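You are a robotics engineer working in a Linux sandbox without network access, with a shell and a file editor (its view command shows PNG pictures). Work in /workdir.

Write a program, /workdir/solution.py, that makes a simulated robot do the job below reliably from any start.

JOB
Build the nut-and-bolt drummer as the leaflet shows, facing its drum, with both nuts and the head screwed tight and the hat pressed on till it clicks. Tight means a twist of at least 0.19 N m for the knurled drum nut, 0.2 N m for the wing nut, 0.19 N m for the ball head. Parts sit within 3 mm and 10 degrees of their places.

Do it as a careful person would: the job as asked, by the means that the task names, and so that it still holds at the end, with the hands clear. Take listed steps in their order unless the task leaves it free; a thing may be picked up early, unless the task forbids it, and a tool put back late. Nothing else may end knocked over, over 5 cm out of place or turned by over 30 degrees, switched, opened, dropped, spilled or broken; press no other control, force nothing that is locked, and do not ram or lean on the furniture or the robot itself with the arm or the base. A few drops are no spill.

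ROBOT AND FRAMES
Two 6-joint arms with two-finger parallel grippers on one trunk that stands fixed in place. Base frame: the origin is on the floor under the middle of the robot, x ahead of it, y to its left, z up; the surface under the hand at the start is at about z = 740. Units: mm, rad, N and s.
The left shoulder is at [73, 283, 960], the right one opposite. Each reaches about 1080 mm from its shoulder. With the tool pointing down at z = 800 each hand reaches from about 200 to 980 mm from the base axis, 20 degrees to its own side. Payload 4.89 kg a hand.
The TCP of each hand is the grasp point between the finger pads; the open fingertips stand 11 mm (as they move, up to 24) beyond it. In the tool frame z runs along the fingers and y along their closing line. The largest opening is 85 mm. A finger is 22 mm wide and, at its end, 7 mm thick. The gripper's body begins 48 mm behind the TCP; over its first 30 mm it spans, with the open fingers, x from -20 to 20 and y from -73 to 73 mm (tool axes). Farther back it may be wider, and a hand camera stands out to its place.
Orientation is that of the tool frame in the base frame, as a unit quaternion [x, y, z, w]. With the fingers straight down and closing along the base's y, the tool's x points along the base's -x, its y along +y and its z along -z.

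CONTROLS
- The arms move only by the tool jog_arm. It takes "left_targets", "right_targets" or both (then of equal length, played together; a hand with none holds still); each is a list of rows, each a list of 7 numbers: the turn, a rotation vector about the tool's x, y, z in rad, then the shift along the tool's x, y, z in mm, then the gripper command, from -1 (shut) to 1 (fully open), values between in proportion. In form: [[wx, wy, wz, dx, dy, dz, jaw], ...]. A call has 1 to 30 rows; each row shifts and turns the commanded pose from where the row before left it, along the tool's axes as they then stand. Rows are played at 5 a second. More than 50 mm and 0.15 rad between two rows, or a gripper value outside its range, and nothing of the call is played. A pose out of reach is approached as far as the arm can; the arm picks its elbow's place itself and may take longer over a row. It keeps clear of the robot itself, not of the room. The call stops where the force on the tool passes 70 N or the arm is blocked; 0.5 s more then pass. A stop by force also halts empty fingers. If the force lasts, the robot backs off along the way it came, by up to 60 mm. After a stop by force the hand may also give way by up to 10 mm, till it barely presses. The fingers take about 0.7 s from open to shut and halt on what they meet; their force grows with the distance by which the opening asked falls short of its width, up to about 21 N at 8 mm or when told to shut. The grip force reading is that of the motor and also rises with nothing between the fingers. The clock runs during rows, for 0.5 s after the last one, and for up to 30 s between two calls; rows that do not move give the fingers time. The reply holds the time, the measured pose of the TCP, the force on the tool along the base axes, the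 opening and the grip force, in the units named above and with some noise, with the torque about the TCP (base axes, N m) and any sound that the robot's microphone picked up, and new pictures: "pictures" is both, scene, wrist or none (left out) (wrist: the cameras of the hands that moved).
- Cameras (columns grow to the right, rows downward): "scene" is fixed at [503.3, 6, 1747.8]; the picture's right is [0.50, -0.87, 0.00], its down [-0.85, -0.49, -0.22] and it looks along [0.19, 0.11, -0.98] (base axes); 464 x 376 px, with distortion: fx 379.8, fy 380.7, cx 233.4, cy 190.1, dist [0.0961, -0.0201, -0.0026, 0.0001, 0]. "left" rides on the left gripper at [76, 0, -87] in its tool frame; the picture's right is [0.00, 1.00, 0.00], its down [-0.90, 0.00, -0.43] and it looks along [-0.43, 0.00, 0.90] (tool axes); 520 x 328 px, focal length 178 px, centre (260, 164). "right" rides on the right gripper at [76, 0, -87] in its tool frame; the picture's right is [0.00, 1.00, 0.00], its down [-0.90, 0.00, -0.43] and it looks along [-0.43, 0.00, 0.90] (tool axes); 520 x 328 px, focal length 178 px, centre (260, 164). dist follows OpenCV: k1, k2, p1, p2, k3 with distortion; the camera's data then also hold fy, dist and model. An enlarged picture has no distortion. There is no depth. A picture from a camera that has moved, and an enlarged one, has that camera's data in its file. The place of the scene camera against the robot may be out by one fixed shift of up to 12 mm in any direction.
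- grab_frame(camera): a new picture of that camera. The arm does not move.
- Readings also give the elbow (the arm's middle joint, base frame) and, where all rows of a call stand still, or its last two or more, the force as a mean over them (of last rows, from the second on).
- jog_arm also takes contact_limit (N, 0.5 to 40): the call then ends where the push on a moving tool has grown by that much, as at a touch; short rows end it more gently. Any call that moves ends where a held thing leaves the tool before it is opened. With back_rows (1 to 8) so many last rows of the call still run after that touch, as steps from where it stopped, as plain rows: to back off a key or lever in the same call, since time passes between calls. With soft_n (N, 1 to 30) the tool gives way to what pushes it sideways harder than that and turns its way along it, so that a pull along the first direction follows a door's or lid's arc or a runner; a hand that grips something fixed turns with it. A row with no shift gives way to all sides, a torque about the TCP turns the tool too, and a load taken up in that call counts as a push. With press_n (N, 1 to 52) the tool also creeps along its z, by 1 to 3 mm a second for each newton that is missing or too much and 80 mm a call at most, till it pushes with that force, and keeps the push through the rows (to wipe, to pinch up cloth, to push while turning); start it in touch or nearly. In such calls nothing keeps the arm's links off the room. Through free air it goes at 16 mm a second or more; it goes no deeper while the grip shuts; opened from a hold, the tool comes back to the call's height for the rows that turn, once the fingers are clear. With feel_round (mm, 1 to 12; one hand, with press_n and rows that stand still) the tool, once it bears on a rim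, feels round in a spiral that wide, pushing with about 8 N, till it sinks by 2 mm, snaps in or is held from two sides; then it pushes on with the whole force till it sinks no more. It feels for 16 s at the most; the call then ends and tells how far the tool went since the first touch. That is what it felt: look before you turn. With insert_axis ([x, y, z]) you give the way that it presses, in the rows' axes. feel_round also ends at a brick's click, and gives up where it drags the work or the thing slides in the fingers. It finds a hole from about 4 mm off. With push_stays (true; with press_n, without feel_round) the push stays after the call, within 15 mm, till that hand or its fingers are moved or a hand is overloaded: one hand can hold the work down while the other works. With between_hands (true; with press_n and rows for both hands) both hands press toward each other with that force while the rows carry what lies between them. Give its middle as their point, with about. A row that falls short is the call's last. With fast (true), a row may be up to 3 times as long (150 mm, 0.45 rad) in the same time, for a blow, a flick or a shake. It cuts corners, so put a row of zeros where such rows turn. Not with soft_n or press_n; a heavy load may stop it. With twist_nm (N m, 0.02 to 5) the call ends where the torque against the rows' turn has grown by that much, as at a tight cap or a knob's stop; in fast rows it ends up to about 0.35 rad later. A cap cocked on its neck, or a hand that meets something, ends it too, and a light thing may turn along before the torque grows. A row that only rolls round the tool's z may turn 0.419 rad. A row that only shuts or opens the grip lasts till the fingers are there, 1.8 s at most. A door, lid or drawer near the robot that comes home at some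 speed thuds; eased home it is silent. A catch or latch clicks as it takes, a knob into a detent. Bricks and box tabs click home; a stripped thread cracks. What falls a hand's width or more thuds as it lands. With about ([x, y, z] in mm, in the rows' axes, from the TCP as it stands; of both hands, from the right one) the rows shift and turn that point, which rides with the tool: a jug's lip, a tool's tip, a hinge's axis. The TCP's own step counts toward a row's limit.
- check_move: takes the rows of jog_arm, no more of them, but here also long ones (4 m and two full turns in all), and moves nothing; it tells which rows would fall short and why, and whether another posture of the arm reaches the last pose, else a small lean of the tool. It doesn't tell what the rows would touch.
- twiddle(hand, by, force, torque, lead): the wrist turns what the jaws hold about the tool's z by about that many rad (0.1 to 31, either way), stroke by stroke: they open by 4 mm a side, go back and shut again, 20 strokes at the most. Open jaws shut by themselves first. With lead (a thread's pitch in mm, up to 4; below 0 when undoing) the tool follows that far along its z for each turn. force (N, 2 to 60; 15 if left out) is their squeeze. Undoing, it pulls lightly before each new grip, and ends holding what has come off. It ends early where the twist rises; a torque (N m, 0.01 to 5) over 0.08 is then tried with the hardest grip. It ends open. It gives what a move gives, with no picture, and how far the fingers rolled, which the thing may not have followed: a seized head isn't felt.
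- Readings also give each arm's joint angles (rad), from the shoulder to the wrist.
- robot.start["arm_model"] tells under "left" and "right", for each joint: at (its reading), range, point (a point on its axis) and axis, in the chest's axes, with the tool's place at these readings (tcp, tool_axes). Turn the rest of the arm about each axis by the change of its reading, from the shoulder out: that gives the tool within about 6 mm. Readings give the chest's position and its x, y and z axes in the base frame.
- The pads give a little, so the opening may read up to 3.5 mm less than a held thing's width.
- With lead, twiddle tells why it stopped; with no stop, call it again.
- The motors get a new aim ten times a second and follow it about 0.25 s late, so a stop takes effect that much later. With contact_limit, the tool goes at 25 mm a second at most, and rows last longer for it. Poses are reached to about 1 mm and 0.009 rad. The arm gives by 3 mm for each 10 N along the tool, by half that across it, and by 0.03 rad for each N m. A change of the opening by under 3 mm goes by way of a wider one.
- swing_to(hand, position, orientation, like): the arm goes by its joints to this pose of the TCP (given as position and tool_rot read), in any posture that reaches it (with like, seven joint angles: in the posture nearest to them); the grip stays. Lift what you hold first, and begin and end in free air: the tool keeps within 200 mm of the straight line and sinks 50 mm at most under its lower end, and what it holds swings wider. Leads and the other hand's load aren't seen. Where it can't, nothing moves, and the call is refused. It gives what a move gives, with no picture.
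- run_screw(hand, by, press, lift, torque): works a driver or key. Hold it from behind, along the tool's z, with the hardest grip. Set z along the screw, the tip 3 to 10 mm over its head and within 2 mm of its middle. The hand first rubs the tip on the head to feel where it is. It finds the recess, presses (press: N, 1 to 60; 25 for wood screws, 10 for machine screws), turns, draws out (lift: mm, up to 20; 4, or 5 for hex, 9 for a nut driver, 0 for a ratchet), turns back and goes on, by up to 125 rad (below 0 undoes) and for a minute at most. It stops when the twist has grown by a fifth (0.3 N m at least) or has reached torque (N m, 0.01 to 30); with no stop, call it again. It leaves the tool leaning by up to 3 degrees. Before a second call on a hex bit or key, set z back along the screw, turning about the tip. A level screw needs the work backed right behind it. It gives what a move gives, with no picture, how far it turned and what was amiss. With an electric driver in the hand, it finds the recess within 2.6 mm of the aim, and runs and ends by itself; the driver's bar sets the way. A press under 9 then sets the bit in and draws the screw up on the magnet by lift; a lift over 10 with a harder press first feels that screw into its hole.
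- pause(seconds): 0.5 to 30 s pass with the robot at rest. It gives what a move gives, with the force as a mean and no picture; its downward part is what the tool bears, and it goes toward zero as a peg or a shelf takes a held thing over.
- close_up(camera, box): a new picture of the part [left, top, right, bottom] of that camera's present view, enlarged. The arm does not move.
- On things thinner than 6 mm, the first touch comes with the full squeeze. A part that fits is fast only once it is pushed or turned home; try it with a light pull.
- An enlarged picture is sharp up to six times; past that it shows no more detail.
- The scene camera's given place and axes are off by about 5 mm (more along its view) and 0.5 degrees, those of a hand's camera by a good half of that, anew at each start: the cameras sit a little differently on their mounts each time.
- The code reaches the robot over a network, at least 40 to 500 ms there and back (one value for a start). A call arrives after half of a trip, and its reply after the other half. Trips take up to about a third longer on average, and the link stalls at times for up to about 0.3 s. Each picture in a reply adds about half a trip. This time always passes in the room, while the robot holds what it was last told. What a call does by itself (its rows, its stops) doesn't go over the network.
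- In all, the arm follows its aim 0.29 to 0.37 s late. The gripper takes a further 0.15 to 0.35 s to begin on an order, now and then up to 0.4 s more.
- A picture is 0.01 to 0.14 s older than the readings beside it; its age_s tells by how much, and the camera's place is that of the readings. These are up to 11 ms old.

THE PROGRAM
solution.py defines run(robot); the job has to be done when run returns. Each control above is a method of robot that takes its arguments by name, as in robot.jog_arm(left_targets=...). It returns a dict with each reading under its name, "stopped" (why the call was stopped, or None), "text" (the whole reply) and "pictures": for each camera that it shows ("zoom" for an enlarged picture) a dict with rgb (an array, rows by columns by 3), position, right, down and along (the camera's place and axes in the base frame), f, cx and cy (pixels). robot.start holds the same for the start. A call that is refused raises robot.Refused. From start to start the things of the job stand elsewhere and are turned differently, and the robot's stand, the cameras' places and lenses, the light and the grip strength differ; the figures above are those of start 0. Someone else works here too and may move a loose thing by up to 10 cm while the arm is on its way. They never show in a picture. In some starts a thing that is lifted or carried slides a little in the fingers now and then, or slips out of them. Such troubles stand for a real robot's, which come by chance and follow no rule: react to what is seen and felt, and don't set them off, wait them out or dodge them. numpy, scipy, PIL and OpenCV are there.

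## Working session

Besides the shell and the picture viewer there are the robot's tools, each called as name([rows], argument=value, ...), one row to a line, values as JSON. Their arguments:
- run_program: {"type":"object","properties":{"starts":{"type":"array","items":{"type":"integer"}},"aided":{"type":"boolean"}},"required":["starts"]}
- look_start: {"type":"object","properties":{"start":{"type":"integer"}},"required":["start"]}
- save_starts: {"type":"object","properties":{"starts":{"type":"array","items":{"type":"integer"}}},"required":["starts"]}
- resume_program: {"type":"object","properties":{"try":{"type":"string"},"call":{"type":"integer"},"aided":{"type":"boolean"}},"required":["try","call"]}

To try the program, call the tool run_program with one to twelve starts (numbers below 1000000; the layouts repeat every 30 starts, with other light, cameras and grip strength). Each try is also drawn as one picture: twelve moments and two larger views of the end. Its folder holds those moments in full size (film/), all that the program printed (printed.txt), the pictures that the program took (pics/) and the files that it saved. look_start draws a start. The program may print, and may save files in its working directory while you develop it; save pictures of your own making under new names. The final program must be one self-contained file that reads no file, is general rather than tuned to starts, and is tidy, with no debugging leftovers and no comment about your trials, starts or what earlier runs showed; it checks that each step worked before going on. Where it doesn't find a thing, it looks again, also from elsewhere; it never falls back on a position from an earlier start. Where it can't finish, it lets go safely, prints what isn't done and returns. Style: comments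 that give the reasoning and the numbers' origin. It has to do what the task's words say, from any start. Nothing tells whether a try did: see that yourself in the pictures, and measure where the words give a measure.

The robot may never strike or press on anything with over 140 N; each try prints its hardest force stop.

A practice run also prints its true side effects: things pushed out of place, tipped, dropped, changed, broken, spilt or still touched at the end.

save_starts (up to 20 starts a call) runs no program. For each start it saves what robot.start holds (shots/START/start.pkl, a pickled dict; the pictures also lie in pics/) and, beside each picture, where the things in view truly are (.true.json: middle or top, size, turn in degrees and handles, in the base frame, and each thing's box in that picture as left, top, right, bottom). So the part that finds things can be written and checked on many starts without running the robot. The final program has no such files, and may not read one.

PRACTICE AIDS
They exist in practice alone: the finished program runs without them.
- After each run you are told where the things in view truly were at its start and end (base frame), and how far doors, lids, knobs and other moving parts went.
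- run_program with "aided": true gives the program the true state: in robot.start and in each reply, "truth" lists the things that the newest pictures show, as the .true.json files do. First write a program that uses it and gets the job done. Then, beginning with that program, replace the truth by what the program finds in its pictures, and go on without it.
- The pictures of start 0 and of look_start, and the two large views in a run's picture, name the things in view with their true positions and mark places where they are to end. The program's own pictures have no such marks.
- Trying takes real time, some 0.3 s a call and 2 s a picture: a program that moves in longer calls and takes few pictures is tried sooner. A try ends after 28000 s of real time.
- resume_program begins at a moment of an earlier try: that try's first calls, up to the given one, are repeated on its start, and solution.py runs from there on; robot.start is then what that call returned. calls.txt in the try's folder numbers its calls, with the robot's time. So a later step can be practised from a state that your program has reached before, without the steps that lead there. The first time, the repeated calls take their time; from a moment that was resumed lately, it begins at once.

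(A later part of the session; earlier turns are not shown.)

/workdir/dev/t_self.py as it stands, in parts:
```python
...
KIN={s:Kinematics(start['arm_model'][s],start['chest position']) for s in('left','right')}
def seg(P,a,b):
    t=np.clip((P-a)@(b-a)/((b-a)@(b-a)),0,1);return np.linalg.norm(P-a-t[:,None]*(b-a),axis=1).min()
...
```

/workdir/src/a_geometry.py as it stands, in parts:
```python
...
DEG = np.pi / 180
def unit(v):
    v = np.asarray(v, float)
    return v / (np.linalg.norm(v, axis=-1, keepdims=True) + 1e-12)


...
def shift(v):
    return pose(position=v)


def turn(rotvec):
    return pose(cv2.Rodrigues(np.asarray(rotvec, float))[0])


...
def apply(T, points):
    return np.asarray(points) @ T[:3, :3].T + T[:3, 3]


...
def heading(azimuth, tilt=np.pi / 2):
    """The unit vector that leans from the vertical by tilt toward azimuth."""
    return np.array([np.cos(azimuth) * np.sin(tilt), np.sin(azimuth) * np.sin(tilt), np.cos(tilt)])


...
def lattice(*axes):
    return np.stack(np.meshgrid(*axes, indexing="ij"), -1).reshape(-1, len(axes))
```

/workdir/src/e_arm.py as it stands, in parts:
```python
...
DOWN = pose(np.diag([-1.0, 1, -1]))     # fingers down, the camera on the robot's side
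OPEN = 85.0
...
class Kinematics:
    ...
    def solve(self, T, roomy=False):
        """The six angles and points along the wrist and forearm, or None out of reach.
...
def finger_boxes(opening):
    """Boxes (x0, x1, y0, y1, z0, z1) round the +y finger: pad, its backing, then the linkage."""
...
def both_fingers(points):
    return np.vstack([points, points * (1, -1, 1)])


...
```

```bash
cd /workdir && cat src/h_scout.py src/j_build.py
```

```text
# ----------------------------------------------------------------------------
# Looking round with the hand cameras.
# ----------------------------------------------------------------------------

BALL = sphere_points(30)
THREE_SIDES = [heading(245 * DEG, 36 * DEG), heading(115 * DEG, 36 * DEG), heading(np.pi, 3 * DEG)]
LOW_SIDES = [heading(215 * DEG, 55 * DEG), heading(145 * DEG, 55 * DEG)]    # these show heights best


class Scout:
    """Keeps the bench's picture up to date, and only one arm at a time over it."""

    def __init__(self, robot):
        self.arms = Arm(robot, "left"), Arm(robot, "right")
        self.bench, self.parts = Bench(), kit()
        self.arm = self.arms[1]
        self.calibrated = set()

    def relief(self, but=None):
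        # Until the leaflet is found, the hands stay as high as they start.
        return Relief.level(TABLE + 280) if self.bench.leaflet is None else self.bench.relief(but)

    def park(self):
        self.arm.travel(shift(apply(self.arm.kinematics.mirror, (450, 480, TABLE + 325))) @ DOWN, self.relief(), OPEN)

    def use(self, arm):
        if arm is not self.arm:
            self.park()
            self.arm = arm
        if self.bench.leaflet is not None and arm not in self.calibrated:
            self.calibrate()

    def face(self, target, direction, distance, yaw=None):
        """Bring the camera to a viewpoint; False if there is none."""
        relief = self.relief()
        T = self.arm.viewpoint(target, direction, distance, relief, yaw)
        if T is not None:
            self.arm.travel(T, relief, OPEN if self.arm.load is None else None)
        return T is not None

    def get_bearings(self):
        """Find the mat, the base on it and the leaflet behind it."""
        bench = self.bench
        self.use(self.arms[0])
        for x, y in ((600, 30), (500, 250), (500, -150), (750, 100)):
            self.arm.travel(shift((x, y, TABLE + 410)) @ turn(-0.15 * Y) @ DOWN, self.relief())
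            bench.mat = find_mat(self.arm.look())
            if bench.mat is not None:
                break
        else:
            raise Trouble("the mat with the kit is not to be seen")
        self.find_base()
        self.find_leaflet()
        self.calibrate()
        self.face(bench.mat[:3, 3], Z, 450)
        bench.mat[2, 3] = bench.base[2, 3]
        bench.mat = fit(bench.mat_shape, bench.mat, [self.arm.look(apply(bench.mat, 1.1 * bench.mat_shape.corners))],
                        (10, 6, 4, 4), (bench.mat, STANDING))
        self.find_leaflet()

    def find_base(self):
        bench, shape = self.bench, self.bench.drummer()
        for azimuth in (180, 130, 230):
            self.face(bench.mat[:3, 3], heading(azimuth * DEG, 20 * DEG), 440)
            view = self.arm.look(apply(bench.mat, lattice((-170, 130), (-220, 220), [0])))
            # The plate looks the same from either end; only a close fit of the posts tells them apart.
            options = [slide(shape, bench.mat, view, 150, np.arange(first, first + 180, 4) * DEG) for first in (0, 180)]
            score, T = best((support(shape, fit(shape, shake(shape, T, [view], 6), [view]), [view]), T)
                            for T in options)
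            log('base', T[:3, 3], score) #DEV
            if score > LIKELY:
                bench.base = fit(shape, T, [view], (6, 5, 4, 3, 2), (T, STANDING))
                return
        raise Trouble("the drummer's base is not to be seen")

    def find_leaflet(self):
        shape, behind = self.bench.leaflet_shape, self.bench.mat @ shift((MAT[0] / 2 + 60, 0, -MAT[2]))
        for azimuth in (180, 150, 210):
            self.face(apply(behind, shape.middle), heading(azimuth * DEG, 35 * DEG), 480)
            view = self.arm.look(apply(behind, shape.middle + 1.5 * (shape.corners - shape.middle)))
            T = slide(shape, behind, view, 140, np.arange(-30, 31) * DEG)
            T = fit(shape, T, [view], (10, 6, 4, 4), (T, STANDING))
            log('leaflet', T[:3, 3], rotvec_of(T) / DEG, support(shape, T, [view])) #DEV
            if support(shape, fit(shape, T, [view], (8, 6, 4, 4)), [view]) > LIKELY:
                self.bench.leaflet = T
                return
        raise Trouble("the leaflet, which the arms must keep clear of, is not to be seen")

    def calibrate(self):
        """Learn how the camera sits on its mount, and the base's exact pose, from seven sides."""
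        arm, bench = self.arm, self.bench
        wide, close = [], []
        for azimuth, tilt, distance, yaw in ((180, 15, 260, 0), (0, 0, 190, 100), (90, 38, 200, 40), (0, 0, 170, 0),
                                             (270, 38, 200, -40), (0, 0, 190, -100), (180, 40, 210, 0)):
            if self.face(apply(bench.base, 70 * Z), heading(azimuth * DEG, tilt * DEG), distance, yaw * DEG):
                wide.append(arm.look(apply(bench.base, lattice((-95, 95), (-50, 50), (0, 60))), bench.assembly()))
                close += [arm.look(apply(bench.base, [(x, 0, top - 10)]), bench.assembly())
                          for x, top in (FIGURE, CYMBAL)]
        # The plate's lone edges can't be mistaken for each other, so it leads the way.
        T, correction = fit_camera(plate(Shape(2.0, 2.0)), bench.base, wide, arm.correction, (12, 12, 8, 8, 5, 3, 2))
        T, correction = fit_camera(bench.base_shape, T, wide + close, correction,
                                   (2, 1.5, 1, 1, 0.7, 0.7, 0.5, 0.5, 0.4))
        log('cal', arm.side, T[:3, 3], rotvec_of(T) / DEG, correction[:3, 3], rotvec_of(correction) / DEG, len(wide), support(bench.base_shape, T, close)) #DEV
        if len(wide) < 4 or support(bench.base_shape, T, close) < LIKELY:
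            raise Trouble(f"the {arm.side} camera could not be calibrated")
        arm.correction, bench.base = correction, T
        self.calibrated.add(arm)

    def photograph(self, places, radius, distance):
        """For each of some places that lie close together, views from three sides."""
        blockers = [(self.bench, np.eye(4))]
        views = [[self.arm.look(place + radius * BALL, blockers) for place in places]
                 for direction in THREE_SIDES if self.face(np.mean(places, 0), direction, distance)]
        if not views:
            raise Mishap(f"the {self.arm.side} camera can't get near")
        return list(zip(*views))

    def nearer_arm(self, place):
        """The arm to look at a place with; the one in use is kept while it reaches well."""
        reach = [np.hypot(*(apply(arm.kinematics.mirror, place) - arm.kinematics.pivot)[:2]) for arm in self.arms]
        return self.arm if reach[self.arms.index(self.arm)] < 780 else self.arms[int(np.argmin(reach))]

    def survey(self, near=None, lean=Z, least=LIKELY):
        """Go over the bench, or the patches near a place, and name the things not yet known."""
        bench, half = self.bench, np.array([85, 100])
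        rows = lattice((300, 100, -100, -300), (-205, -35, 135), [0])[:, [1, 0, 2]].reshape(4, 3, 3)
        rows[1::2] = rows[1::2, ::-1]
        places = []
        for centre in apply(bench.mat, rows.reshape(-1, 3)):
            if near is None or (abs(centre - near)[:2] < half + 115).all():
                self.use(self.nearer_arm(centre))
                if self.face(centre, lean, 380, 0):
                    view = self.arm.look(centre + lattice(*zip(-half - 25, half + 50), [0]))
                    places += bench.strays(view, centre, half)
        log('places', *[p[:2].round() for p in places]) #DEV
        candidates = []
        while places:
            places.sort(key=lambda place: np.linalg.norm(place - self.arm.pose[:3, 3]))
            first = places[0]
            group = [place + 12 * Z for place in places if np.linalg.norm(place - first) < 150]
            places = [place for place in places if np.linalg.norm(place - first) >= 150]
            with suppress(Mishap):      # a place out of reach must not keep the others from being named
                candidates += self.candidates(group)
        # The best matches go first; no part can be in two places, nor two parts in one.
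        named = set()
        for score, T, part in sorted(candidates, key=lambda candidate: -candidate[0]):
            if part not in named and score > (SURE if part in bench.loose else CHANCE) and bench.is_free(part, T):
                elsewhere = np.linalg.norm(part.middle(T) - part.middle(bench.loose.get(part, T))) > 10
                if not (elsewhere and self.inspect(part)):      # it has moved only if its old place is empty
                    bench.loose[part] = T
                if score > least or self.inspect(part, None, SURE):     # a doubtful match is tried from close by
                    named.add(part)
                log('  named', part.name, round(score, 2), part.middle(T), round(angle(T[:3, 2], Z) / DEG)) #DEV

    def candidates(self, group):
        """(score, pose, part) for all that might lie at some places close together."""
        self.use(self.nearer_arm(np.mean(group, 0)))
        for place, views in zip(group, self.photograph(group, 50, 290)):
            if not all(view.shows(place + 15 * BALL).all() for view in views):      # at the group's rim
                views, = self.photograph([place], 50, 290)
            for part in self.parts:
                if part not in self.bench.built and (matches := self.bench.matches(part, views, place, 3)):
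                    yield *best(matches), part

    def inspect(self, part, arm=None, least=LIKELY):
        """Measure a loose part from close by; forget its pose if it is no longer there."""
        last = self.bench.loose[part]
        self.use(arm or self.nearer_arm(part.middle(last)))
        views, = self.photograph([part.middle(last)], part.shape.radius + 12, 210)
        score, T = best(self.bench.matches(part, views, part.middle(last), 8, [last]))
        log('inspect', part.name, round(score, 2), part.middle(T), part.middle(T) - part.middle(last), round(angle(T[:3, 2], Z) / DEG)) #DEV
        del self.bench.loose[part]
        if score > least and self.bench.is_free(part, T):
            self.bench.loose[part] = T
        return part in self.bench.loose

    def look_at(self, part, T):
        return [self.arm.look(part.middle(T) + (part.shape.radius + 8) * BALL, self.bench.things(but=part))]

    def look_at_base(self, part, T):
        """A view of the whole base and a sharper one of the part's post, with the part at T in the way."""
        bench, (x, top) = self.bench, part.post
        blockers = [*bench.assembly(but=part), (part.shape, T)]
        return [self.arm.look(apply(bench.base, points), blockers)
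                for points in (1.1 * bench.base_shape.corners, lattice((x - 25, x + 25), (-25, 25), (PLATE, top)))]

    def track_base(self, views):
        """Follow the base, which stands loose and creeps as it is worked on."""
        bench, shape = self.bench, self.bench.base_shape
        matches = []
        for reach in (0, 4):
            T = shake(shape, bench.base, views, reach) if reach else bench.base
            T = fit(shape, T, views, (2, 1.5, 1, 1), (bench.base, STANDING))
            log('base', views[0].file, reach, round(support(shape, T, views), 2), (T - bench.base)[:2, 3], rotvec_of(T @ inverse(bench.base))[2:] / DEG) #DEV
            # Its long straight edges match others by chance, so a move needs the more support.
            matches.append((support(shape, T, views) - 0.01 * reach, T))
            if matches[-1][0] > SURE:
                break
        score, T = best(matches)
        if score < FAINT:
            self.find_base()
            raise Mishap("the base wasn't where it had stood")
        bench.base = T

    def find_on_post(self, part):
        """Measure a part that should be on its post, and return how far it is over its seat."""
        bench = self.bench
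        guess, close, wide = bench.built[part], [], []
        for side in LOW_SIDES:
            if self.face(part.middle(bench.base @ guess), side, 200):
                close += self.look_at(part, bench.base @ guess)
                wide += self.look_at_base(part, bench.base @ guess)
        if not close:
            raise Mishap(f"the {self.arm.side} camera can't get near")
        self.track_base(wide)
        for view in wide:
            view.blockers[-1] = bench.base_shape, bench.base
        # If it isn't where it was left, it may have stuck anywhere along the post.
        for views, lifts in ((close, (0, 3, -3)), (wide, np.arange(0, part.reach + 3, 3) + part.seat - guess[2, 3])):
            options = [fit(part.shape, shake(part.shape, T, views, 2.5), views, prior=(T, ON_A_POST))
                       for T in (shift(lift * Z) @ bench.base @ guess for lift in lifts)]
            score, T = best((support(part.shape, T, views), T) for T in options)
            log('on post', views[0].file, round(score, 2), (inverse(bench.base @ seat_pose(part)) @ T)[:3, 3], rotvec_of(inverse(bench.base @ guess) @ T) / DEG) #DEV
            [show(v, [(part.shape, T)]) for v in views]; tru(self, part.name) #DEV
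            x, y, z = (inverse(bench.base) @ T)[:3, 3]
            if score > LIKELY and np.hypot(x - part.post[0], y) < 4.5:
                bench.built[part] = inverse(bench.base) @ T
                return z - part.seat
        del bench.built[part]
        raise Mishap("it isn't on its post")


# ----------------------------------------------------------------------------
# The job, step by step.
# ----------------------------------------------------------------------------

ATTEMPTS = 12       # goes at one part, those that only turn it over included
SEATED = 1.6        # mm over its seat: half the job's 3 mm, and three times the error of the measurement


class Builder(Scout):

    def __init__(self, robot):
        super().__init__(robot)
        self.to_do = list(self.parts)

    def build(self):
        self.get_bearings()
        for _ in range(2):      # a part that was overlooked could be knocked by the hands
            if len(self.bench.loose) < len(self.parts):
                self.survey()
        while self.to_do:
            save(self, str(12 - len(self.to_do))); TAG[0] = self.to_do[0].name #DEV
            findings = self.install(self.to_do[0])
            print(f"{self.to_do.pop(0).name}: in place ({findings})")

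    def install(self, part):
        """Put one part in its place, and return what shows that it is there."""
        for arm in self.arms:
            arm.clicked = False
        for attempt in range(ATTEMPTS):
            try:
                if part not in self.bench.built:
                    plan = self.prepare(part, change_hands=attempt % 4 == 3)
                    if not (plan.scrapes and part.thin and self.shove_to_edge(part)):
                        Handling(self, part, plan).perform()
                if part in self.bench.built:
                    return self.finish(part)
            except Mishap as mishap:
                print(f"{part.name}: {mishap}; looking again")
                log('MISHAP', part.name, mishap) #DEV
        raise Trouble(f"the {part.name} could not be put in place")

    def prepare(self, part, change_hands):
        """Find the part, bring the handier arm to it and plan the grasp."""
        bench, near = self.bench, self.arm.pose[:3, 3]
        least = LIKELY
        # The search starts nearby, then covers the bench: from above, and aslant from either side.
        for search, lean in enumerate((Z, Z, heading(230 * DEG, 22 * DEG), heading(130 * DEG, 22 * DEG), None)):
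            if part in bench.loose:
                near = part.middle(bench.loose[part])
                plans = [(plan.cost + (-1 if change_hands else 0.5) * (arm is not self.arm), arm.side, arm)
                         for arm in self.arms if (plan := plan_grasp(arm, bench, part))]
                if self.inspect(part, min(plans)[2] if plans else None, least):
                    break
            if lean is None:
                raise Trouble(f"the {part.name} is nowhere to be seen")
            if search == 2:     # it may have been taken for another part, or lie in poor light
                bench.loose.clear()
                least = (LIKELY + FAINT) / 2
            self.survey(None if search else near, lean, least)
        plan = plan_grasp(self.arm, bench, part)
        if plan is None:
            raise Mishap(f"the {self.arm.side} hand can't get hold of it")
        log('plan', self.arm.side, round(plan.cost, 2), plan.width, plan.opening, 'final', plan.final, 'lean', angle((bench.loose[part] @ plan.hold)[:3, 2], -Z) // DEG, angle((plan.goal @ plan.hold)[:3, 2], -Z) // DEG, 'tip', apply(plan.hold, Z * fingertip(plan.width)), 'goal', plan.goal[:3, 3]) #DEV
        return plan

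    def shove_to_edge(self, part):
        """Push a part that is too flat to pinch till it leans on the mat's edge; False if there is no way."""
        arm, bench, opening = self.arm, self.bench, 20
        relief, lying, radius = bench.relief(but=part), bench.loose[part], part.shape.radius
        start = np.r_[lying[:2, 3], bench.floor(lying[:3, 3])]
        # With its middle 14 mm past the edge it still leans, and a finger fits beside the mat.
        ends = apply(bench.mat, lattice((-MAT[0] / 2 - 14, MAT[0] / 2 + 14), np.arange(-270, 271, 20), [0]))
        ends = sorted(ends[relief.height(ends, 40) < start[2] + 1], key=lambda end: np.linalg.norm(end - start))
        for end, flip in itertools.product(ends, (0, np.pi)):
            way = end - start
            # The two fingers go side by side like a fork, so that the part can't swerve.
            behind = start - unit(way) * (np.sqrt(radius ** 2 - opening ** 2 / 4) + 11)
            T = shift(behind + Z * (fingertip(opening) + 1)) @ turn(Z * (np.arctan2(way[1], way[0]) + flip)) @ DOWN
            first, last = shift(-5 * unit(way)) @ T, shift(way) @ T
            if all(arm.fits(T, relief, (opening,)) for T in [first, *arm.line(first, last, 5)]) \
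                    and all(relief.gap(apply(T, part.cloud)) > -2.5 for T in arm.line(lying, shift(way) @ lying, 5)):
                arm.travel(shift(BACK_OFF * Z) @ first, bench.relief(), opening)
                arm.go(first, 4, contact_limit=TOUCH)
                arm.go(last, 4, press_n=TOUCH)
                log('shoved', (arm.pose - last)[:3, 3], arm.force) #DEV
                arm.go(shift(BACK_OFF * Z - 8 * unit(way)) @ last, 4)
                bench.loose[part] = shift(way - 4 * Z) @ lying
                return True
        return False

    def finish(self, part):
        """Bring a part that is on its post home, see that it sits right, and return the findings."""
        bench, height = self.bench, self.find_on_post(part)
        if part.twist:
            twist, height = self.screw(part), self.find_on_post(part)
            if height > 3:
                raise Trouble(f"the {part.name} has seized {height:.1f} mm short of its seat")
            return f"{height:+.1f} mm from its seat, tight at {twist:.2f} N m"
        for force in SNAP_FORCES if part.snaps else (PUSH, 2 * PUSH):
            if not (self.arm.clicked if part.snaps else height < SEATED):
                height = min(self.push_home(part, force), self.find_on_post(part))
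        T = bench.built[part]
        askew = max(angle(T[:3, 2], Z), angle(T[:3, 0], X) * (len(part.yaws) == 1))
        findings = f"{height:+.1f} mm from its seat, {askew / DEG:.0f} degrees askew"
        if height > 2.5 or askew > 9 * DEG:     # the job's limits, less the error of the measurement
            bench.loose[part] = bench.base @ bench.built.pop(part)
            raise Mishap(f"it sits {findings}")
        if part.snaps and not self.arm.clicked:
            raise Trouble(f"the {part.name} doesn't click")
        return findings + ", clicked" * part.snaps

    def push_home(self, part, force):
        """Press a part that hangs on its post down, with a fingertip on either side of the post.

        Returns the height over its seat at which the fingers felt it.
        """
        arm, bench = self.arm, self.bench
        opening = 13 if part.post == FIGURE else 10
        top = part.cloud[np.hypot(*part.cloud[:, :2].T) < opening / 2 + 7, 2].max()
        tips = shift(Z * (top + fingertip(opening))) @ DOWN
        clear = shift(Z * (bench.built[part][2, 3] - part.seat + 5))
        relief = bench.relief()
        for T in sorted((bench.base @ seat_pose(part, k * np.pi / 2) @ tips for k in range(4)), key=awkwardness):
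            if arm.fits(clear @ T, relief, (opening,)):
                arm.travel(shift(Z * (part.reach + part.mouth + 12)) @ T, relief, opening)
                touched = arm.go(clear @ T, 5, rest=0, contact_limit=PUSH) \
                    or arm.go(shift(-(2 + GIVE * force) * Z) @ T, 1.5, contact_limit=force)
                log('pushed', (arm.pose - T)[:3, 3], arm.force) #DEV
                return (arm.pose - T)[2, 3] if touched else np.inf
        return np.inf

    def screw(self, part):
        """Run the part down its thread in strokes of the wrist, tighten it and return the twist it bore."""
        arm, bench = self.arm, self.bench
        frame, width, length, *_ = part.pinches[0]
        # The fingertips reach 8 mm past the line of touch, but stay 2.5 mm over the part's underside.
        hold = frame @ shift(Z * (max(2.5 - frame[2, 3], -length / 2 - 8) + fingertip(width))) @ DOWN
        clear = 2 * np.hypot(*part.cloud[:, :2].T).max() + 8
        seen = bench.built[part]
        height, yaw = seen[2, 3] - part.seat, np.arctan2(seen[1, 0], seen[0, 0])
        home = (bench.base @ seat_pose(part))[:3, 3]
        snug, proofs, extra = False, 0, 0.1     # the extra twist covers the noise of its reading
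        for stroke in range(30):    # 7 turns of thread, half a turn a stroke at the least, and as many to spare
            nut = bench.base @ bench.built[part]
            # The wing nut can only be taken between its wings, so every half turn.
            back = (arm.roll(bench.base @ seat_pose(part, yaw) @ hold) + ROLL) % (2 * np.pi)
            hold = hold @ turn(-Z * (back // np.pi * np.pi if part.fold else back))
            grasp = seat_pose(part, yaw) @ shift(Z * max(0, height)) @ hold
            if stroke:
                arm.spin(arm.roll(bench.base @ grasp) - arm.roll(arm.commanded), 0.41)
            else:
                arm.travel(shift(BACK_OFF * Z) @ bench.base @ grasp, bench.relief(), clear)
            self.track_base(self.look_at_base(part, nut))
            # Each grip draws the loose base along a little; aiming toward where it stood keeps it there.
            astray = (bench.base @ seat_pose(part))[:3, 3] - home
            if arm.go(shift(-astray.clip(-0.6, 0.6)) @ bench.base @ grasp, 4, rest=0, contact_limit=PUSH):
                raise Mishap("the fingers met something on their way in")
            start = arm.roll(arm.pose)
            near = height * 2 * np.pi / PITCH < ROLL - start + 6    # this stroke ends within a turn of the seat
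            arm.grip(0 if snug or near else width - 5)
            if not -4.5 < arm.opening - width < 4:
                arm.grip(clear)
                raise Mishap("the fingers don't find it on its post")
            # The stop comes 0.3 s late, so the strokes get slower toward the seat. The push
            # follows the thread, and holds the base down, which would else turn along from 0.4 N m on.
            if snug:    # the stop counts from what twist the grip has already put on the wing nut
                more = max(0.08, part.twist + extra - (float(arm.torque[2]) if part.fold else 0))
                stopped = arm.spin(1.15, 0.04, rest=0, twist_nm=more, press_n=TOUCH)
            else:
                stopped = arm.spin(ROLL - start, 0.13 if near else 0.41, rest=0, twist_nm=SNUG, press_n=TOUCH)
            turned = arm.roll(arm.pose) - start
            height, yaw = height - turned * PITCH / (2 * np.pi), yaw - turned
            bench.built[part] = seat_pose(part, yaw) @ shift(Z * max(0, height))
            log('stroke', round(turned, 2), round(height, 2), bool(stopped), arm.torque, astray[:2], arm.force, (arm.pose - bench.base @ grasp)[2, 3].round(1)) #DEV
            arm.grip(clear)
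            proofs += bool(snug and stopped)
            if proofs == 2:     # a second, fresh grip has met the full twist as well
                return part.twist + extra
            if snug and not stopped and height < 1:     # a weak grip slips from 0.26 N m on
                extra = max(0.03, extra - 0.02)
            snug = bool(stopped) or height < -1.2
        raise Trouble(f"the {part.name} doesn't get tight")


def run(robot):
    builder = Builder(robot)
    try:
        builder.build()
        print("The drummer is built.")
    except Exception as trouble:    # whatever ended the work, the hand is still to be taken away
        print(f"Stopped: {trouble}. Not done: {', '.join(part.name for part in builder.to_do)}.")
    try:
        builder.park()
    except Trouble as trouble:
        print(f"The hand could not be taken away: {trouble}.")
```

```bash
cd /workdir && cat src/i_handle.py; cat dev/t_peg.py dev/t_wing.py; cat build.sh sum.sh lg.sh
```

```text
# ----------------------------------------------------------------------------
# Taking a part to its post.
# ----------------------------------------------------------------------------

TOUCH = 4.0         # N that count as a touch: well over the force noise of 0.6 N
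PUSH = 10.0         # N: twice the drag of a part along its post, and half what moves it in the fingers
FAST = 2.0          # N of pull: twice the heaviest part's weight, and half of what begins to tip the base
SNAP_FORCES = (15, 25, 38)      # N: from a light push up to the most that contact_limit allows
PITCH = 1.0         # mm a turn: the posts are M6
ROLL = 2.8          # rad that the wrist rolls either way from the middle of its range of 3.05
SNUG = 0.11         # N m at which a nut no longer runs freely: four times the torque noise


class Handling:
    """One go at a part: it is picked up, and put on its post or set down to be taken anew."""

    def __init__(self, scout, part, plan):
        self.scout, self.arm, self.bench = scout, scout.arm, scout.bench
        self.part, self.plan = part, plan
        self.lying = self.bench.loose[part]
        self.hold = plan.hold
        self.felt = np.zeros(3)     # what touch has added to the camera's aim
        goal = inverse(self.bench.base) @ plan.goal
        self.yaw, self.end = np.arctan2(goal[1, 0], goal[0, 0]), goal[2, 3] - part.seat

    @property
    def held(self):
        """The pose of the part in the hand."""
        return self.arm.pose @ inverse(self.hold)

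    @property
    def in_hand(self):
        """Whether something still keeps the fingers apart."""
        return self.arm.opening > self.arm.aim + min(3, self.plan.width / 3)

    @property
    def offset(self):
        """Where the part in the hand is, from its seat."""
        return apply(inverse(self.bench.base @ seat_pose(self.part)), self.held[:3, 3])

    def at(self, height):
        """The tool's pose that has the part on its post, so high over its seat."""
        return self.bench.base @ seat_pose(self.part, self.yaw) @ shift(height * Z) @ self.hold

    def perform(self):
        try:
            self.pick()
            if self.plan.final:
                self.mount()
            else:
                self.set_down(self.plan.goal)
        finally:
            self.let_go()

    def check_grip(self):
        # The pads give, so that the opening reads up to 3.5 mm less than the width.
        if not (self.in_hand and -4.5 < self.arm.opening - self.plan.width < 3):
            raise Mishap(f"the fingers are {self.arm.opening:.0f} mm apart, not {self.plan.width:.0f}")

    def pick(self):
        arm, part, T = self.arm, self.part, self.lying
        self.bench.tried.append((T @ self.hold, self.plan.width))
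        arm.travel(T @ self.hold @ shift(-BACK_OFF * Z), self.bench.relief(), self.plan.opening)
        # Someone may have moved it while the hand was on its way.
        views = self.scout.look_at(part, T)
        seen = fit(part.shape, T, views, prior=(T, stiffness(1 * DEG, 0.4)))
        log('last look', views[0].file, round(support(part.shape, seen, views), 2), part.middle(seen) - part.middle(T)) #DEV
        if support(part.shape, seen, views) < FAINT:
            raise Mishap("it no longer lies where it was measured")
        grasp = shift(part.middle(seen) - part.middle(T)) @ T @ self.hold
        above = shift(SCRAPE * self.plan.scrapes * Z) @ grasp
        if arm.go(above, 4, contact_limit=TOUCH) and apply(inverse(above), arm.pose[:3, 3])[2] < -2.5:
            raise Mishap("the fingers met something on their way in")
        if self.plan.scrapes:
            arm.go(shift(-2.5 * Z) @ grasp, 0.6, contact_limit=TOUCH)
        arm.grip(max(0, self.plan.width - 10))      # 8 mm short gives the full force
        # The pads centre the part between them; the other ways it stays where it lay.
        self.hold = self.hold @ shift(apply(inverse(grasp), arm.pose[:3, 3]) * (1, 0, 1))
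        # If it has turned between them, the hold may still do to take it to a roomier spot.
        turned = not self.plan.final and arm.opening < self.plan.width - 4
        if turned:
            arm.grip(0)
            if arm.opening > 4:
                self.plan.width = arm.opening
        self.check_grip()
        if arm.go(shift(20 * Z) @ arm.commanded, 5, rest=4, contact_limit=PUSH) or arm.force[2] < -FAST:
            self.check_grip()
            arm.go(above, 4, contact_limit=PUSH)
            raise Mishap("it is caught on something")
        self.check_grip()
        arm.load = apply(inverse(self.hold), part.cloud)
        del self.bench.loose[part]
        if turned:
            raise Mishap("it has turned in the fingers")

    def see_held(self):
        """Measure how the part sits in the fingers, where it may slide and swivel between the pads."""
        self.check_grip()
        shape, T = self.part.shape, self.held
        views = self.scout.look_at(self.part, T)
        axes = np.kron(np.eye(2), self.arm.pose[:3, :3])
        prior = (T, axes @ stiffness(np.array([0.3, 1.5, 1]) * DEG, np.array([1, 0.3, 0.5])) @ axes.T)
        starts = [T, shake(shape, T, views, 3), shake(shape, shake(shape, T, views, 8), views, 2),
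                  *(shake(shape, shift(-Z * slid) @ T, views, 3) for slid in np.arange(4, SAG, 4))]
        options = [fit(shape, start, views, prior=prior) for start in starts]
        # The farther a pose is from the last one, the more clearly it has to match better.
        scores = [support(shape, option, views) - 0.03 * min(k, 3) for k, option in enumerate(options)]
        seen = options[np.argmax(scores)]
        log('held', views[0].file, np.round(scores, 2), 'tool shift', (self.part.middle(seen) - self.part.middle(T)) @ self.arm.pose[:3, :3], 'turn', rotvec_of(seen @ inverse(T)) @ self.arm.pose[:3, :3] / DEG) #DEV
        show(views[0], [(shape, seen)]) #DEV
        if max(scores) < FAINT:
            raise Mishap("it has shifted too far in the fingers")
        self.hold = inverse(seen) @ self.arm.pose
        self.arm.load = apply(inverse(self.hold), self.part.cloud)

    def hover(self, height, tries=0):
        """Line the bore up with the post; after two tries, the aim goes round it in a spiral."""
        self.see_held()
        self.scout.track_base(self.scout.look_at_base(self.part, self.held))
        for _ in range(3):
            wanted = shift(self.felt + 0.35 * np.sqrt(max(0, tries - 1)) * heading(2.4 * tries)) @ self.at(height)
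            self.arm.go(wanted, 3, rest=1, contact_limit=PUSH)
            away = self.arm.centre(wanted, apply(inverse(self.hold), self.part.mouth * Z), 0.3)
            if away is None:
                break
            self.felt += away       # the post is against the bore's wall, so about 1 mm off its middle
            log('felt', self.felt, self.arm.force) #DEV
        log('hover', tries, self.offset, rotvec_of(inverse(self.bench.base @ seat_pose(self.part, self.yaw)) @ self.held) / DEG) #DEV

    def lower(self, height, step, force):
        """Go straight down or up to this height over the seat, unless it takes more than the force."""
        return self.arm.go(shift((height - self.offset[2]) * Z) @ self.arm.commanded, step, rest=1, contact_limit=force)

    def mount(self):
        arm, part, relief = self.arm, self.part, self.bench.relief()
        if part.twist:      # wind the wrist back as far as still leaves the camera on the open side
            self.yaw += arm.roll(self.at(0)) + 1.2
        arm.travel(self.at(part.reach + part.mouth + SAG + 2), relief)
        self.see_held()
        while not arm.fits(self.at(self.end + 1), relief, (self.plan.width, self.plan.opening), roomy=False):
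            self.end += 1
            if self.end > part.reach - 4:
                raise Mishap("as it now sits in the fingers, they are in the way")
        arm.go(self.at(part.reach + 3), 4, rest=1, contact_limit=TOUCH)
        if part.twist or part.snaps:
            for tries in range(8):
                self.hover(part.reach + 2, tries)
                # Nothing is lifted off before it has proved loose, or the base might come along.
                if (self.catch_thread() if part.twist else self.press()) or self.holds_fast():
                    return
                self.lower(part.reach + 3, 3, PUSH)
            raise Mishap("it doesn't catch on its post")
        for gate in (part.reach, SHOULDER - part.seat)[:1 + (part.post == FIGURE)]:
            self.pass_gate(gate)
        # Stopped short, it is on its post all the same, and is pushed home afterwards.
        for _ in range(3):
            if not arm.go(self.at(self.end), 3.5, rest=1, contact_limit=1.8 * PUSH):
                break
            log('slide stopped', self.offset, arm.force) #DEV
            self.hover(self.offset[2] + 1.5)
        log('slid to', self.offset, self.end, arm.force) #DEV

    def pass_gate(self, gate):
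        """Get the bore over the post's tip or its square shoulder, which it meets at this height.

        The play is only 0.4 mm a side there, so it may take some light pecks.
        """
        clear = gate + 2
        for tries in range(14):
            self.hover(clear, tries)
            self.lower(max(self.end, gate - 5), 1.5, PUSH)
            log('peck', round(gate, 1), self.offset, self.arm.force) #DEV
            if self.offset[2] < gate - 2.5:
                self.see_held()     # it may only have swivelled in the fingers
                if self.offset[2] < gate - 2.5:
                    return
            clear = np.clip(self.offset[2], gate, gate + 2) + 2
            self.lower(clear, 3, PUSH)
        if not self.holds_fast():
            self.lower(self.part.reach + 3, 3, PUSH)
        raise Mishap("it won't go down its post")

    def catch_thread(self):
        """Set the part on its thread, give it the first turn and try it with a light pull."""
        arm = self.arm
        self.lower(self.part.reach - 5, 1, TOUCH)
        log('touch', self.offset, arm.force) #DEV
        start = arm.roll(arm.pose)
        crossed = self.wind(ROLL - start, twist_nm=1.5 * SNUG, press_n=TOUCH)
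        log('first turn', crossed, self.offset, arm.force); tru(self.scout, self.part.name) #DEV
        self.check_grip()
        if not crossed and self.holds_fast():
            return True
        self.wind(start - arm.roll(arm.pose))
        return False

    def wind(self, by, **options):
        """Turn the part about its own axis, clockwise as seen from above."""
        start = self.arm.commanded
        axis = (start @ inverse(self.hold))[:3, 3]
        steps = np.linspace(0, by, int(abs(by) / 0.145) + 2)[1:]
        return self.arm.play([turn_about(axis, -Z * a) @ start for a in steps], 1, **options)

    def holds_fast(self):
        """Try the part with a light pull, raised by about 3 N at a time."""
        arm = self.arm
        low = shift(GIVE * max(0, arm.force[2]) * Z) @ arm.commanded    # where it neither pushes nor pulls
        for lift in (1.5, 3, 4.5):
            arm.go(shift(lift * Z) @ low, 0.9, rest=4)
            log('pull', lift, self.offset, arm.force) #DEV
            if arm.force[2] < -FAST:
                arm.go(low, 0.9, rest=0)
                return True
        return False

    def press(self):
        """Push the part onto its peg, ever harder, till it is heard to click."""
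        for force in SNAP_FORCES:
            self.lower(-1 - GIVE * force, 1, force)
            log('press', force, self.offset, self.arm.force, self.arm.clicked) #DEV
            if self.arm.clicked:
                return True
            self.see_held()
            if self.offset[2] > self.part.reach - 1.5:      # it bears on the peg's rim
                break
        return False

    def set_down(self, goal):
        arm = self.arm
        arm.travel(shift(20 * Z) @ goal @ self.hold, self.bench.relief())
        with suppress(Mishap):      # however it sits in the fingers, it has to be put down
            self.see_held()
        arm.go(shift(8 * Z) @ goal @ self.hold, 4, rest=0, contact_limit=TOUCH) \
            or arm.go(shift(-6 * Z) @ goal @ self.hold, 1.5, contact_limit=TOUCH)
        log('set down', (self.held - goal)[:3, 3], arm.force) #DEV
        self.bench.loose[self.part], arm.load = self.held, None

    def put_aside(self):
        """Set the part down the way up that it lay: on a free spot, where it came from, or right below."""
        arm, bench, part, relief = self.arm, self.bench, self.part, self.bench.relief()
        spot = spot_for(arm, relief, free_spots(bench, relief, part, self.lying), part, self.lying[2, :3],
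                        self.plan.hold, (self.plan.width, self.plan.opening))
        for goal in (spot, self.lying):
            if goal is not None and self.in_hand:
                with suppress(Mishap):
                    return self.set_down(goal)
        if self.in_hand:
            arm.go(shift(-Z * (relief.gap(apply(self.held, part.cloud)) + 3)) @ arm.commanded, 4, contact_limit=TOUCH)
            bench.loose[part] = self.held

    def let_go(self):
        """Empty the hand without dropping the part, and note where the part should be."""
        arm, bench, part = self.arm, self.bench, self.part
        if arm.load is not None:
            if np.hypot(*self.offset[:2]) < 5 and (self.offset[2] < part.reach or not self.in_hand):
                T = inverse(bench.base) @ self.held
                bench.built[part] = seat_pose(part, np.arctan2(T[1, 0], T[0, 0])) \
                    @ shift(Z * min(self.offset[2], part.reach) * bool(part.twist))
            else:
                self.put_aside()
        if arm.aim != OPEN:
            arm.grip(self.plan.opening)
            arm.load = None
            arm.go(arm.commanded @ shift(-BACK_OFF * Z), 8, rest=0)
from tools import *
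def load_views(run):
    out={};f=open(f'/workdir/runs/{run}/views.pkl','rb')
    while True:
        try: d=pickle.load(f)
        except EOFError: return out
        out[int(d['file'].split('_')[0])]=d
def view(run,n,V={}):
    if run not in V: V[run]=load_views(run)
    d=V[run][n];p=json.load(open(f'/workdir/runs/{run}/pics/'+d['file'].replace('.png','.json')))
    p['rgb']=cv2.imread(f'/workdir/runs/{run}/pics/'+d['file'])[...,::-1]
    p['position']=np.array(p['position'])
    return View(p,d['bias'],d['correction'],[(Fingers(d['opening']),d['pose'])])
def state(path):
    f=open('/workdir/runs/'+path+'.pkl','rb');start=pickle.load(f);K=kit()
    class U(pickle.Unpickler):
        def persistent_load(u,i): return next(p for p in K if p.name==i[1]) if i[0]=='part' else i
    d=U(f).load();b=Bench();vars(b).update(d['b']);return b,K,start,d
if __name__=='__main__':
    b,K,_,_=state('014_start10/state_10')
    s=Shape(1,.5).lathe([(3,0),(3,12)],(10,-150))
    mont([draw(view('014_start10',n),[(s,b.mat)]) for n in (746,748)],'/tmp/m.png',2,.6)
from t_peg import *
np.set_printoptions(precision=2,suppress=True,linewidth=200)
b,K,start,d=state(f'031_start76/state_5')
class R: pass
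R.start=start
arms=[Arm(R,x) for x in('left','right')];p=K[5]
for q,T in b.built.items(): print(q.name,T[:3,3],angle(T[:3,2],Z)/DEG)
rel=b.relief(but=p);a=arms[0]
for tip in (1.9,2.32,3.4,4.32,5.82,7.32):
    hold=shift(Z*(tip+fingertip(13)))@DOWN
    print(tip,[int(a.fits(b.base@seat_pose(p,y*DEG)@hold,rel,(13,23),1)) for y in range(0,360,15)], seat_for(a,b,rel,p,hold,(13,23)) is not None,
      [int(a.fits(shift((560.25,-109.49,751.14))@turn(Z*y*DEG)@hold,rel,(13,23),1)) for y in range(0,360,30)])
for q,T in b.loose.items(): print(q.name,q.middle(T))
h=rel.heights[350:750,550:1000];cv2.imwrite('/tmp/r.png',cv2.applyColorMap(((h-735)*2.3).clip(0,255).astype(np.uint8),cv2.COLORMAP_JET))
#!/bin/bash
# usage: build.sh [extra dev files]; no args = final program (lines ending in #DEV are dropped)
cd /workdir; if [ $# -gt 0 ]; then echo 'import os; os.environ["OPENBLAS_NUM_THREADS"]="1"' > solution.py; cat src/*.py "$@" >> solution.py; else cat src/*.py | grep -v '#DEV$' > solution.py; fi
python3 -m py_compile solution.py; date
#!/bin/bash
for r in /workdir/runs/$1_*; do echo "== $(basename $r) saved $(grep -c SAVED $r/log.txt) pecks $(grep -c peck $r/log.txt) $(tail -1 $r/printed.txt | cut -c1-150)"; grep -E "MISHAP|Trouble|Error|final False" $r/log.txt | cut -c1-130; done
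#!/bin/bash
# lg.sh rundir [grep -v pattern]
grep -v -E "named|places${2:+|$2}" /workdir/runs/$1/log.txt | sed "s/'//g; s/name: //; s/TRUTH//; s/_zoom.png//; s/np.float64//g; s/\.0\b//g; s/  */ /g; s/stopped in row.*measured one/STOP/; s/centre: //; s/foot_top_z: //" | cut -c1-${W:-200}
```

```bash
cd /workdir && ls runs | tail -20; ls runs/033_start22 runs/033_start22/film; cat > dev/t_self3.py <<'E'
from t_self import *
FR=both_fingers(np.vstack([lattice(*np.reshape(bx,(3,2))) for o in(0,OPEN) for bx in finger_boxes(o)]));CAM=lattice((61,97),(-15,15),(-112,-77))
k=KIN['left'];print(k.range,k.offset,k.link,k.tool,k.upper,k.fore)
rng=np.random.default_rng(0);R=[]
for _ in range(40000):
    lean=rng.uniform(0,75)*DEG
    T=shift(rng.uniform((300,-400,750),(950,450,1200)))@turn(lean*heading(rng.uniform(0,6.3)))@turn(Z*rng.uniform(-3.2,3.2))@DOWN
    s=k.solve(T)
    if s is None: continue
    q,sp=s;a=unit(sp[5]-sp[3]);far=sp[5]+2*(sp[8]-sp[5])
    F,C=apply(T,FR),apply(T,CAM)
    R.append([*q,seg(F,sp[3],sp[5]+40*a),seg(F,sp[5],far),seg(C,sp[3],sp[5]+40*a),seg(C,sp[5],far),lean/DEG])
R=np.array(R);np.set_printoptions(precision=2,suppress=True,linewidth=200)
print(len(R),R.min(0),R.max(0))
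for lo in np.arange(0.3,2.8,.1):
    m=R[(R[:,4]>lo)&(R[:,4]<lo+.1)]
    if len(m): print('%.1f'%lo,len(m),m[:,6:10].min(0),m[m[:,7].argmin()][[3,5,10]],m[m[:,9].argmin()][[3,5,10]])
E
cd dev && python3 t_self3.py
```

```text
031_start76
031_start77
031_start79
032_start62
032_start63
032_start64
032_start66
032_start69
032_start74
033_start20
033_start21
033_start22
033_start23
033_start24
034_start21
035_start21
036_start21
037_start21
038_start21
039_start21
runs/033_start22:
calls.txt
film
film.png
pics
printed.txt
solution.py

runs/033_start22/film:
00_0s.png
01_50s.png
02_98s.png
03_138s.png
04_248s.png
05_427s.png
06_662s.png
07_861s.png
08_1060s.png
09_1243s.png
10_1531s.png
11_1855s.png
[[-2.97  2.97]
 [-1.66  1.95]
 [ 0.1   2.66]
 [-1.15  4.76]
 [-2.97  2.97]
 [-3.05  3.05]] 134.06841999999997 100.06374000000002 242.03218403962762 425.0243695414361 391.9579134620971
26461 [-1.45 -0.93  0.1  -0.03  0.32 -3.05 35.79 36.87 12.77 10.03  0.  ] [  1.37   1.73   2.66   4.76   2.82   3.05 168.02 288.37 206.8  307.87  75.  ]
0.3 168 [148.96 272.84 130.05 251.38] [ 0.99 -1.88 74.81] [ 0.79 -0.17 74.09]
0.4 292 [148.96 260.93 130.05 244.58] [ 0.58  0.66 73.87] [ 0.85 -0.53 73.25]
0.5 425 [148.96 252.77 130.05 237.33] [ 0.61 -2.25 74.03] [ 0.59 -0.24 67.65]
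0.6 585 [148.96 245.82 130.05 209.87] [ 0.59  0.69 70.73] [ 0.22 -0.69 71.97]
0.7 693 [148.96 228.52 130.05 197.66] [ 0.35 -3.   73.44] [ 0.33 -0.5  64.81]
0.8 827 [148.96 213.01 130.05 165.89] [ 0.42 -2.36 63.83] [ 0.13 -0.98 65.34]
0.9 923 [148.96 183.58 130.05 176.67] [ 0.17  0.3  70.08] [ 0.34 -1.04 71.68]
1.0 1082 [148.96 181.05 130.05 154.13] [ 0.21 -2.8  61.7 ] [ 0.31 -0.92 71.52]
1.1 1225 [148.96 163.26 130.05 120.74] [ 0.26 -2.64 60.31] [ 0.01 -1.29 72.33]
1.2 1411 [148.96 134.9  130.05 117.88] [ 0.05  0.47 72.74] [ 0.18 -1.13 73.39]
1.3 1649 [148.96 136.99 130.05 114.06] [ 0.16  0.84 71.01] [ 0.2  -0.88 61.85]
1.4 2031 [148.96 129.06 130.05  93.73] [ 0.23  0.37 58.02] [-0.03 -1.55 71.01]
1.5 3247 [148.72 116.23 129.25  99.81] [ 0.18 -2.39 70.48] [ 0.3  -0.51 68.99]
1.6 2286 [144.98  96.52 123.32  91.9 ] [ 0.13 -2.87 72.39] [ 0.36 -0.92 53.29]
1.7 1781 [138.54  84.06 115.    86.23] [ 0.12  0.3  64.02] [ 0.36 -1.   69.81]
1.8 1453 [130.19  75.46 105.46  72.71] [ 0.07  0.29 69.29] [ 0.34 -0.7  49.02]
1.9 1271 [120.69  87.97  94.76  31.88] [ 0.39 -1.69 56.91] [ 0.05 -0.66 70.53]
2.0 1045 [110.26  52.42  83.    45.34] [ 0.11  1.33 70.32] [ 0.22 -0.7  66.41]
2.1 976 [98.84 59.38 71.49 52.17] [ 0.22  1.05 72.17] [ 0.36 -0.23 55.59]
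2.2 786 [87.06 65.46 59.73 22.29] [ 0.4  -1.76 66.04] [ 0.12 -0.22 68.86]
2.3 671 [75.92 56.21 47.83 17.56] [ 0.23  1.9  69.28] [ 0.11 -0.01 73.78]
2.4 566 [64.38 51.53 38.58 28.15] [ 4.65 -2.4  71.61] [ 4.67 -1.78 71.64]
2.5 478 [54.14 50.88 27.93 29.09] [ 0.47 -2.29 74.67] [ 1.43 -0.77 63.09]
2.6 336 [44.83 47.4  19.18 19.94] [ 2.05  1.3  65.78] [ 1.45 -0.36 64.35]
2.7 222 [36.44 36.87 14.22 10.03] [ 4.59 -1.17 73.53] [ 4.59 -1.17 73.53]
```

View /workdir/runs/033_start22/film.png

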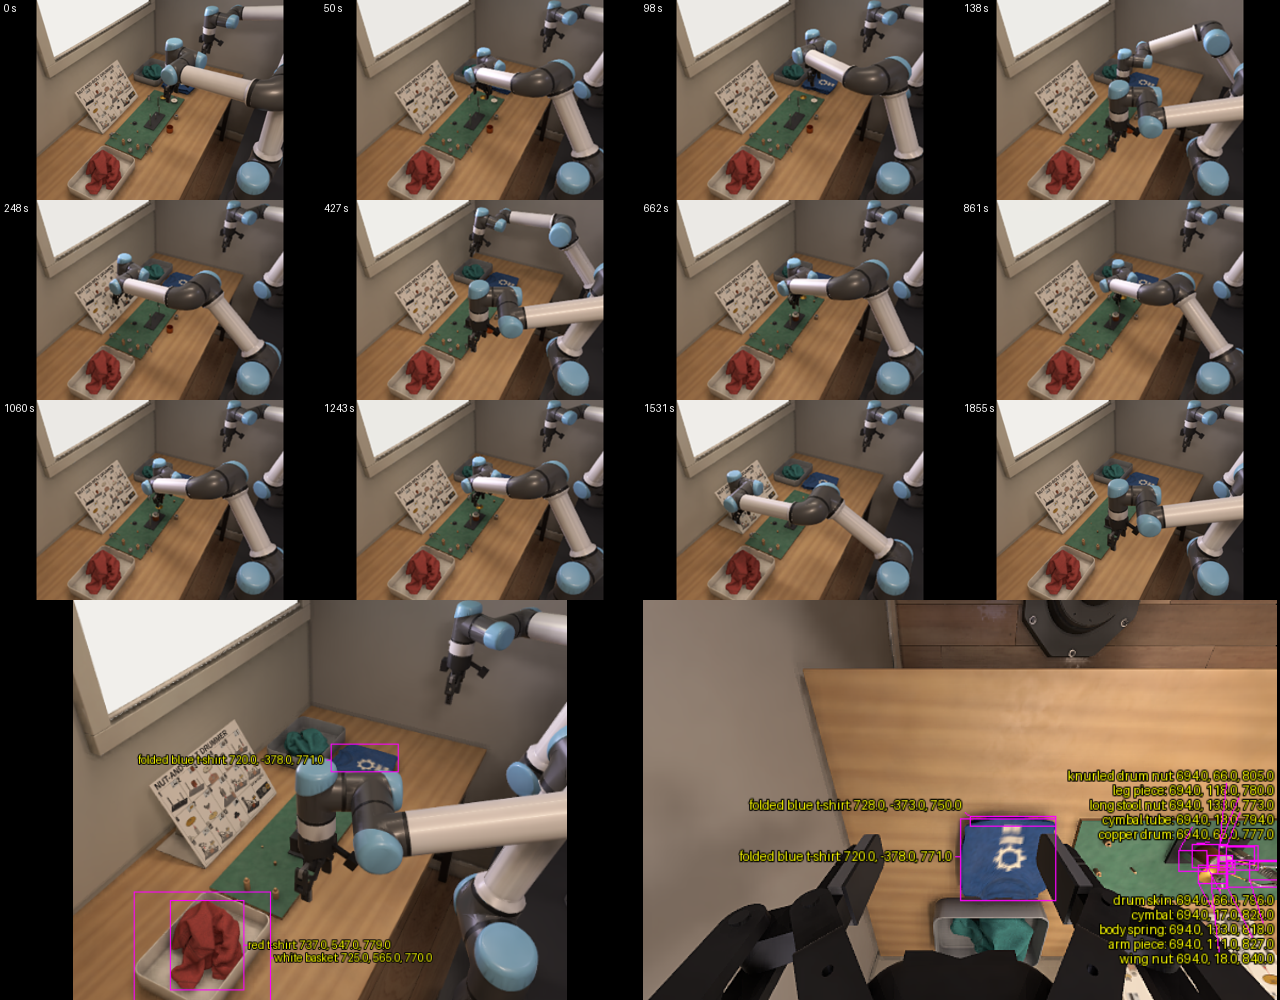

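```bash
cd /workdir && cat runs/033_start23/printed.txt; echo; cat runs/033_start24/printed.txt; cat src/a_geometry.py | head -60; cat dev/ed.py; cat dev/x2.py
```

```text
copper drum: it no longer lies where it was measured; looking again
copper drum: in place (+0.1 mm from its seat, 0 degrees askew)
drum skin: in place (+0.2 mm from its seat, 0 degrees askew)
knurled drum nut: in place (-0.1 mm from its seat, tight at 0.29 N m)
cymbal tube: in place (-0.0 mm from its seat, 0 degrees askew)
cymbal: in place (+0.6 mm from its seat, 2 degrees askew)
wing nut: in place (-0.4 mm from its seat, tight at 0.30 N m)
long stool nut: in place (+0.1 mm from its seat, 0 degrees askew)
leg piece: in place (+0.2 mm from its seat, 2 degrees askew)
body spring: it no longer lies where it was measured; looking again
body spring: in place (+0.1 mm from its seat, 0 degrees askew)
arm piece: the right hand has no clear way; looking again
arm piece: in place (+0.4 mm from its seat, 6 degrees askew)
ball head: in place (-0.3 mm from its seat, tight at 0.29 N m)
hat: in place (+0.5 mm from its seat, 0 degrees askew, clicked)
The drummer is built.

copper drum: in place (+0.2 mm from its seat, 0 degrees askew)
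drum skin: in place (+0.1 mm from its seat, 0 degrees askew)
knurled drum nut: in place (-0.2 mm from its seat, tight at 0.29 N m)
cymbal tube: in place (-0.0 mm from its seat, 0 degrees askew)
cymbal: in place (+0.4 mm from its seat, 0 degrees askew)
wing nut: in place (-0.9 mm from its seat, tight at 0.30 N m)
long stool nut: in place (-0.1 mm from its seat, 0 degrees askew)
leg piece: in place (+0.2 mm from its seat, 3 degrees askew)
body spring: it sits +2.6 mm from its seat, 1 degrees askew; looking again
body spring: it is caught on something; looking again
body spring: in place (+0.1 mm from its seat, 1 degrees askew)
arm piece: in place (+0.2 mm from its seat, 7 degrees askew)
ball head: in place (-0.5 mm from its seat, tight at 0.29 N m)
hat: the left hand was stopped in row 11 (left hand): the held thing left the tool; looking again
hat: it isn't on its post; looking again
hat: the left hand has no clear way; looking again
hat: in place (+0.3 mm from its seat, 0 degrees askew, clicked)
The drummer is built.
"""Build the nut-and-bolt drummer.

The leaflet's order is: drum, skin and knurled nut on the middle post; tube,
cymbal and wing nut on the outer post; then stool, legs, spring, arms, head and
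hat on the square post, with the legs and the arms toward the drum.

The bores have about 0.4 mm of play, far less than the cameras' given places are
off. So each hand's camera is first calibrated on the drummer's base, and all
things are then measured by fitting the edges of their shapes to close-ups.
For each part the program

1. measures it anew, and plans a grasp that suits both where it lies and its post
   (a part that lies badly is first stood up on the mat);
2. carries it over, sees how it sits in the fingers and where the base now stands;
3. feels it onto its post, and screws it tight or presses it on if it needs that;
4. lets go, and measures it on its post before going on.

After any mishap the hand is emptied safely, and the part is looked for again.
"""

import itertools
from contextlib import suppress
from dataclasses import dataclass
from functools import cached_property, lru_cache, reduce
from typing import NamedTuple

import cv2
import numpy as np
from scipy.ndimage import map_coordinates
from scipy.sparse import csr_matrix
from scipy.spatial import ConvexHull, KDTree
from scipy.spatial.transform import Rotation

# ----------------------------------------------------------------------------
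# Rigid motions. A pose is a 4 x 4 matrix; lengths are in mm, angles in rad.
# ----------------------------------------------------------------------------

X, Y, Z = np.eye(3)
DEG = np.pi / 180


def unit(v):
    v = np.asarray(v, float)
    return v / (np.linalg.norm(v, axis=-1, keepdims=True) + 1e-12)


def dot(a, b):
    return np.einsum("...i,...i->...", a, b)


def pose(rotation=np.eye(3), position=(0, 0, 0)):
    T = np.eye(4)
    T[:3, :3], T[:3, 3] = rotation, position
    return T


def shift(v):
    return pose(position=v)


def sub(f,a,b):
    f='/workdir/'+f;s=open(f).read(); assert s.count(a)==1,(f,a,s.count(a)); open(f,'w').write(s.replace(a,b))
def run(robot):
    s=fresh(robot)
    try: s.build();print('BUILT');log('BUILT')
    except Exception: log(traceback.format_exc());print('FAILED')
    save(s,'end');s.park()
```

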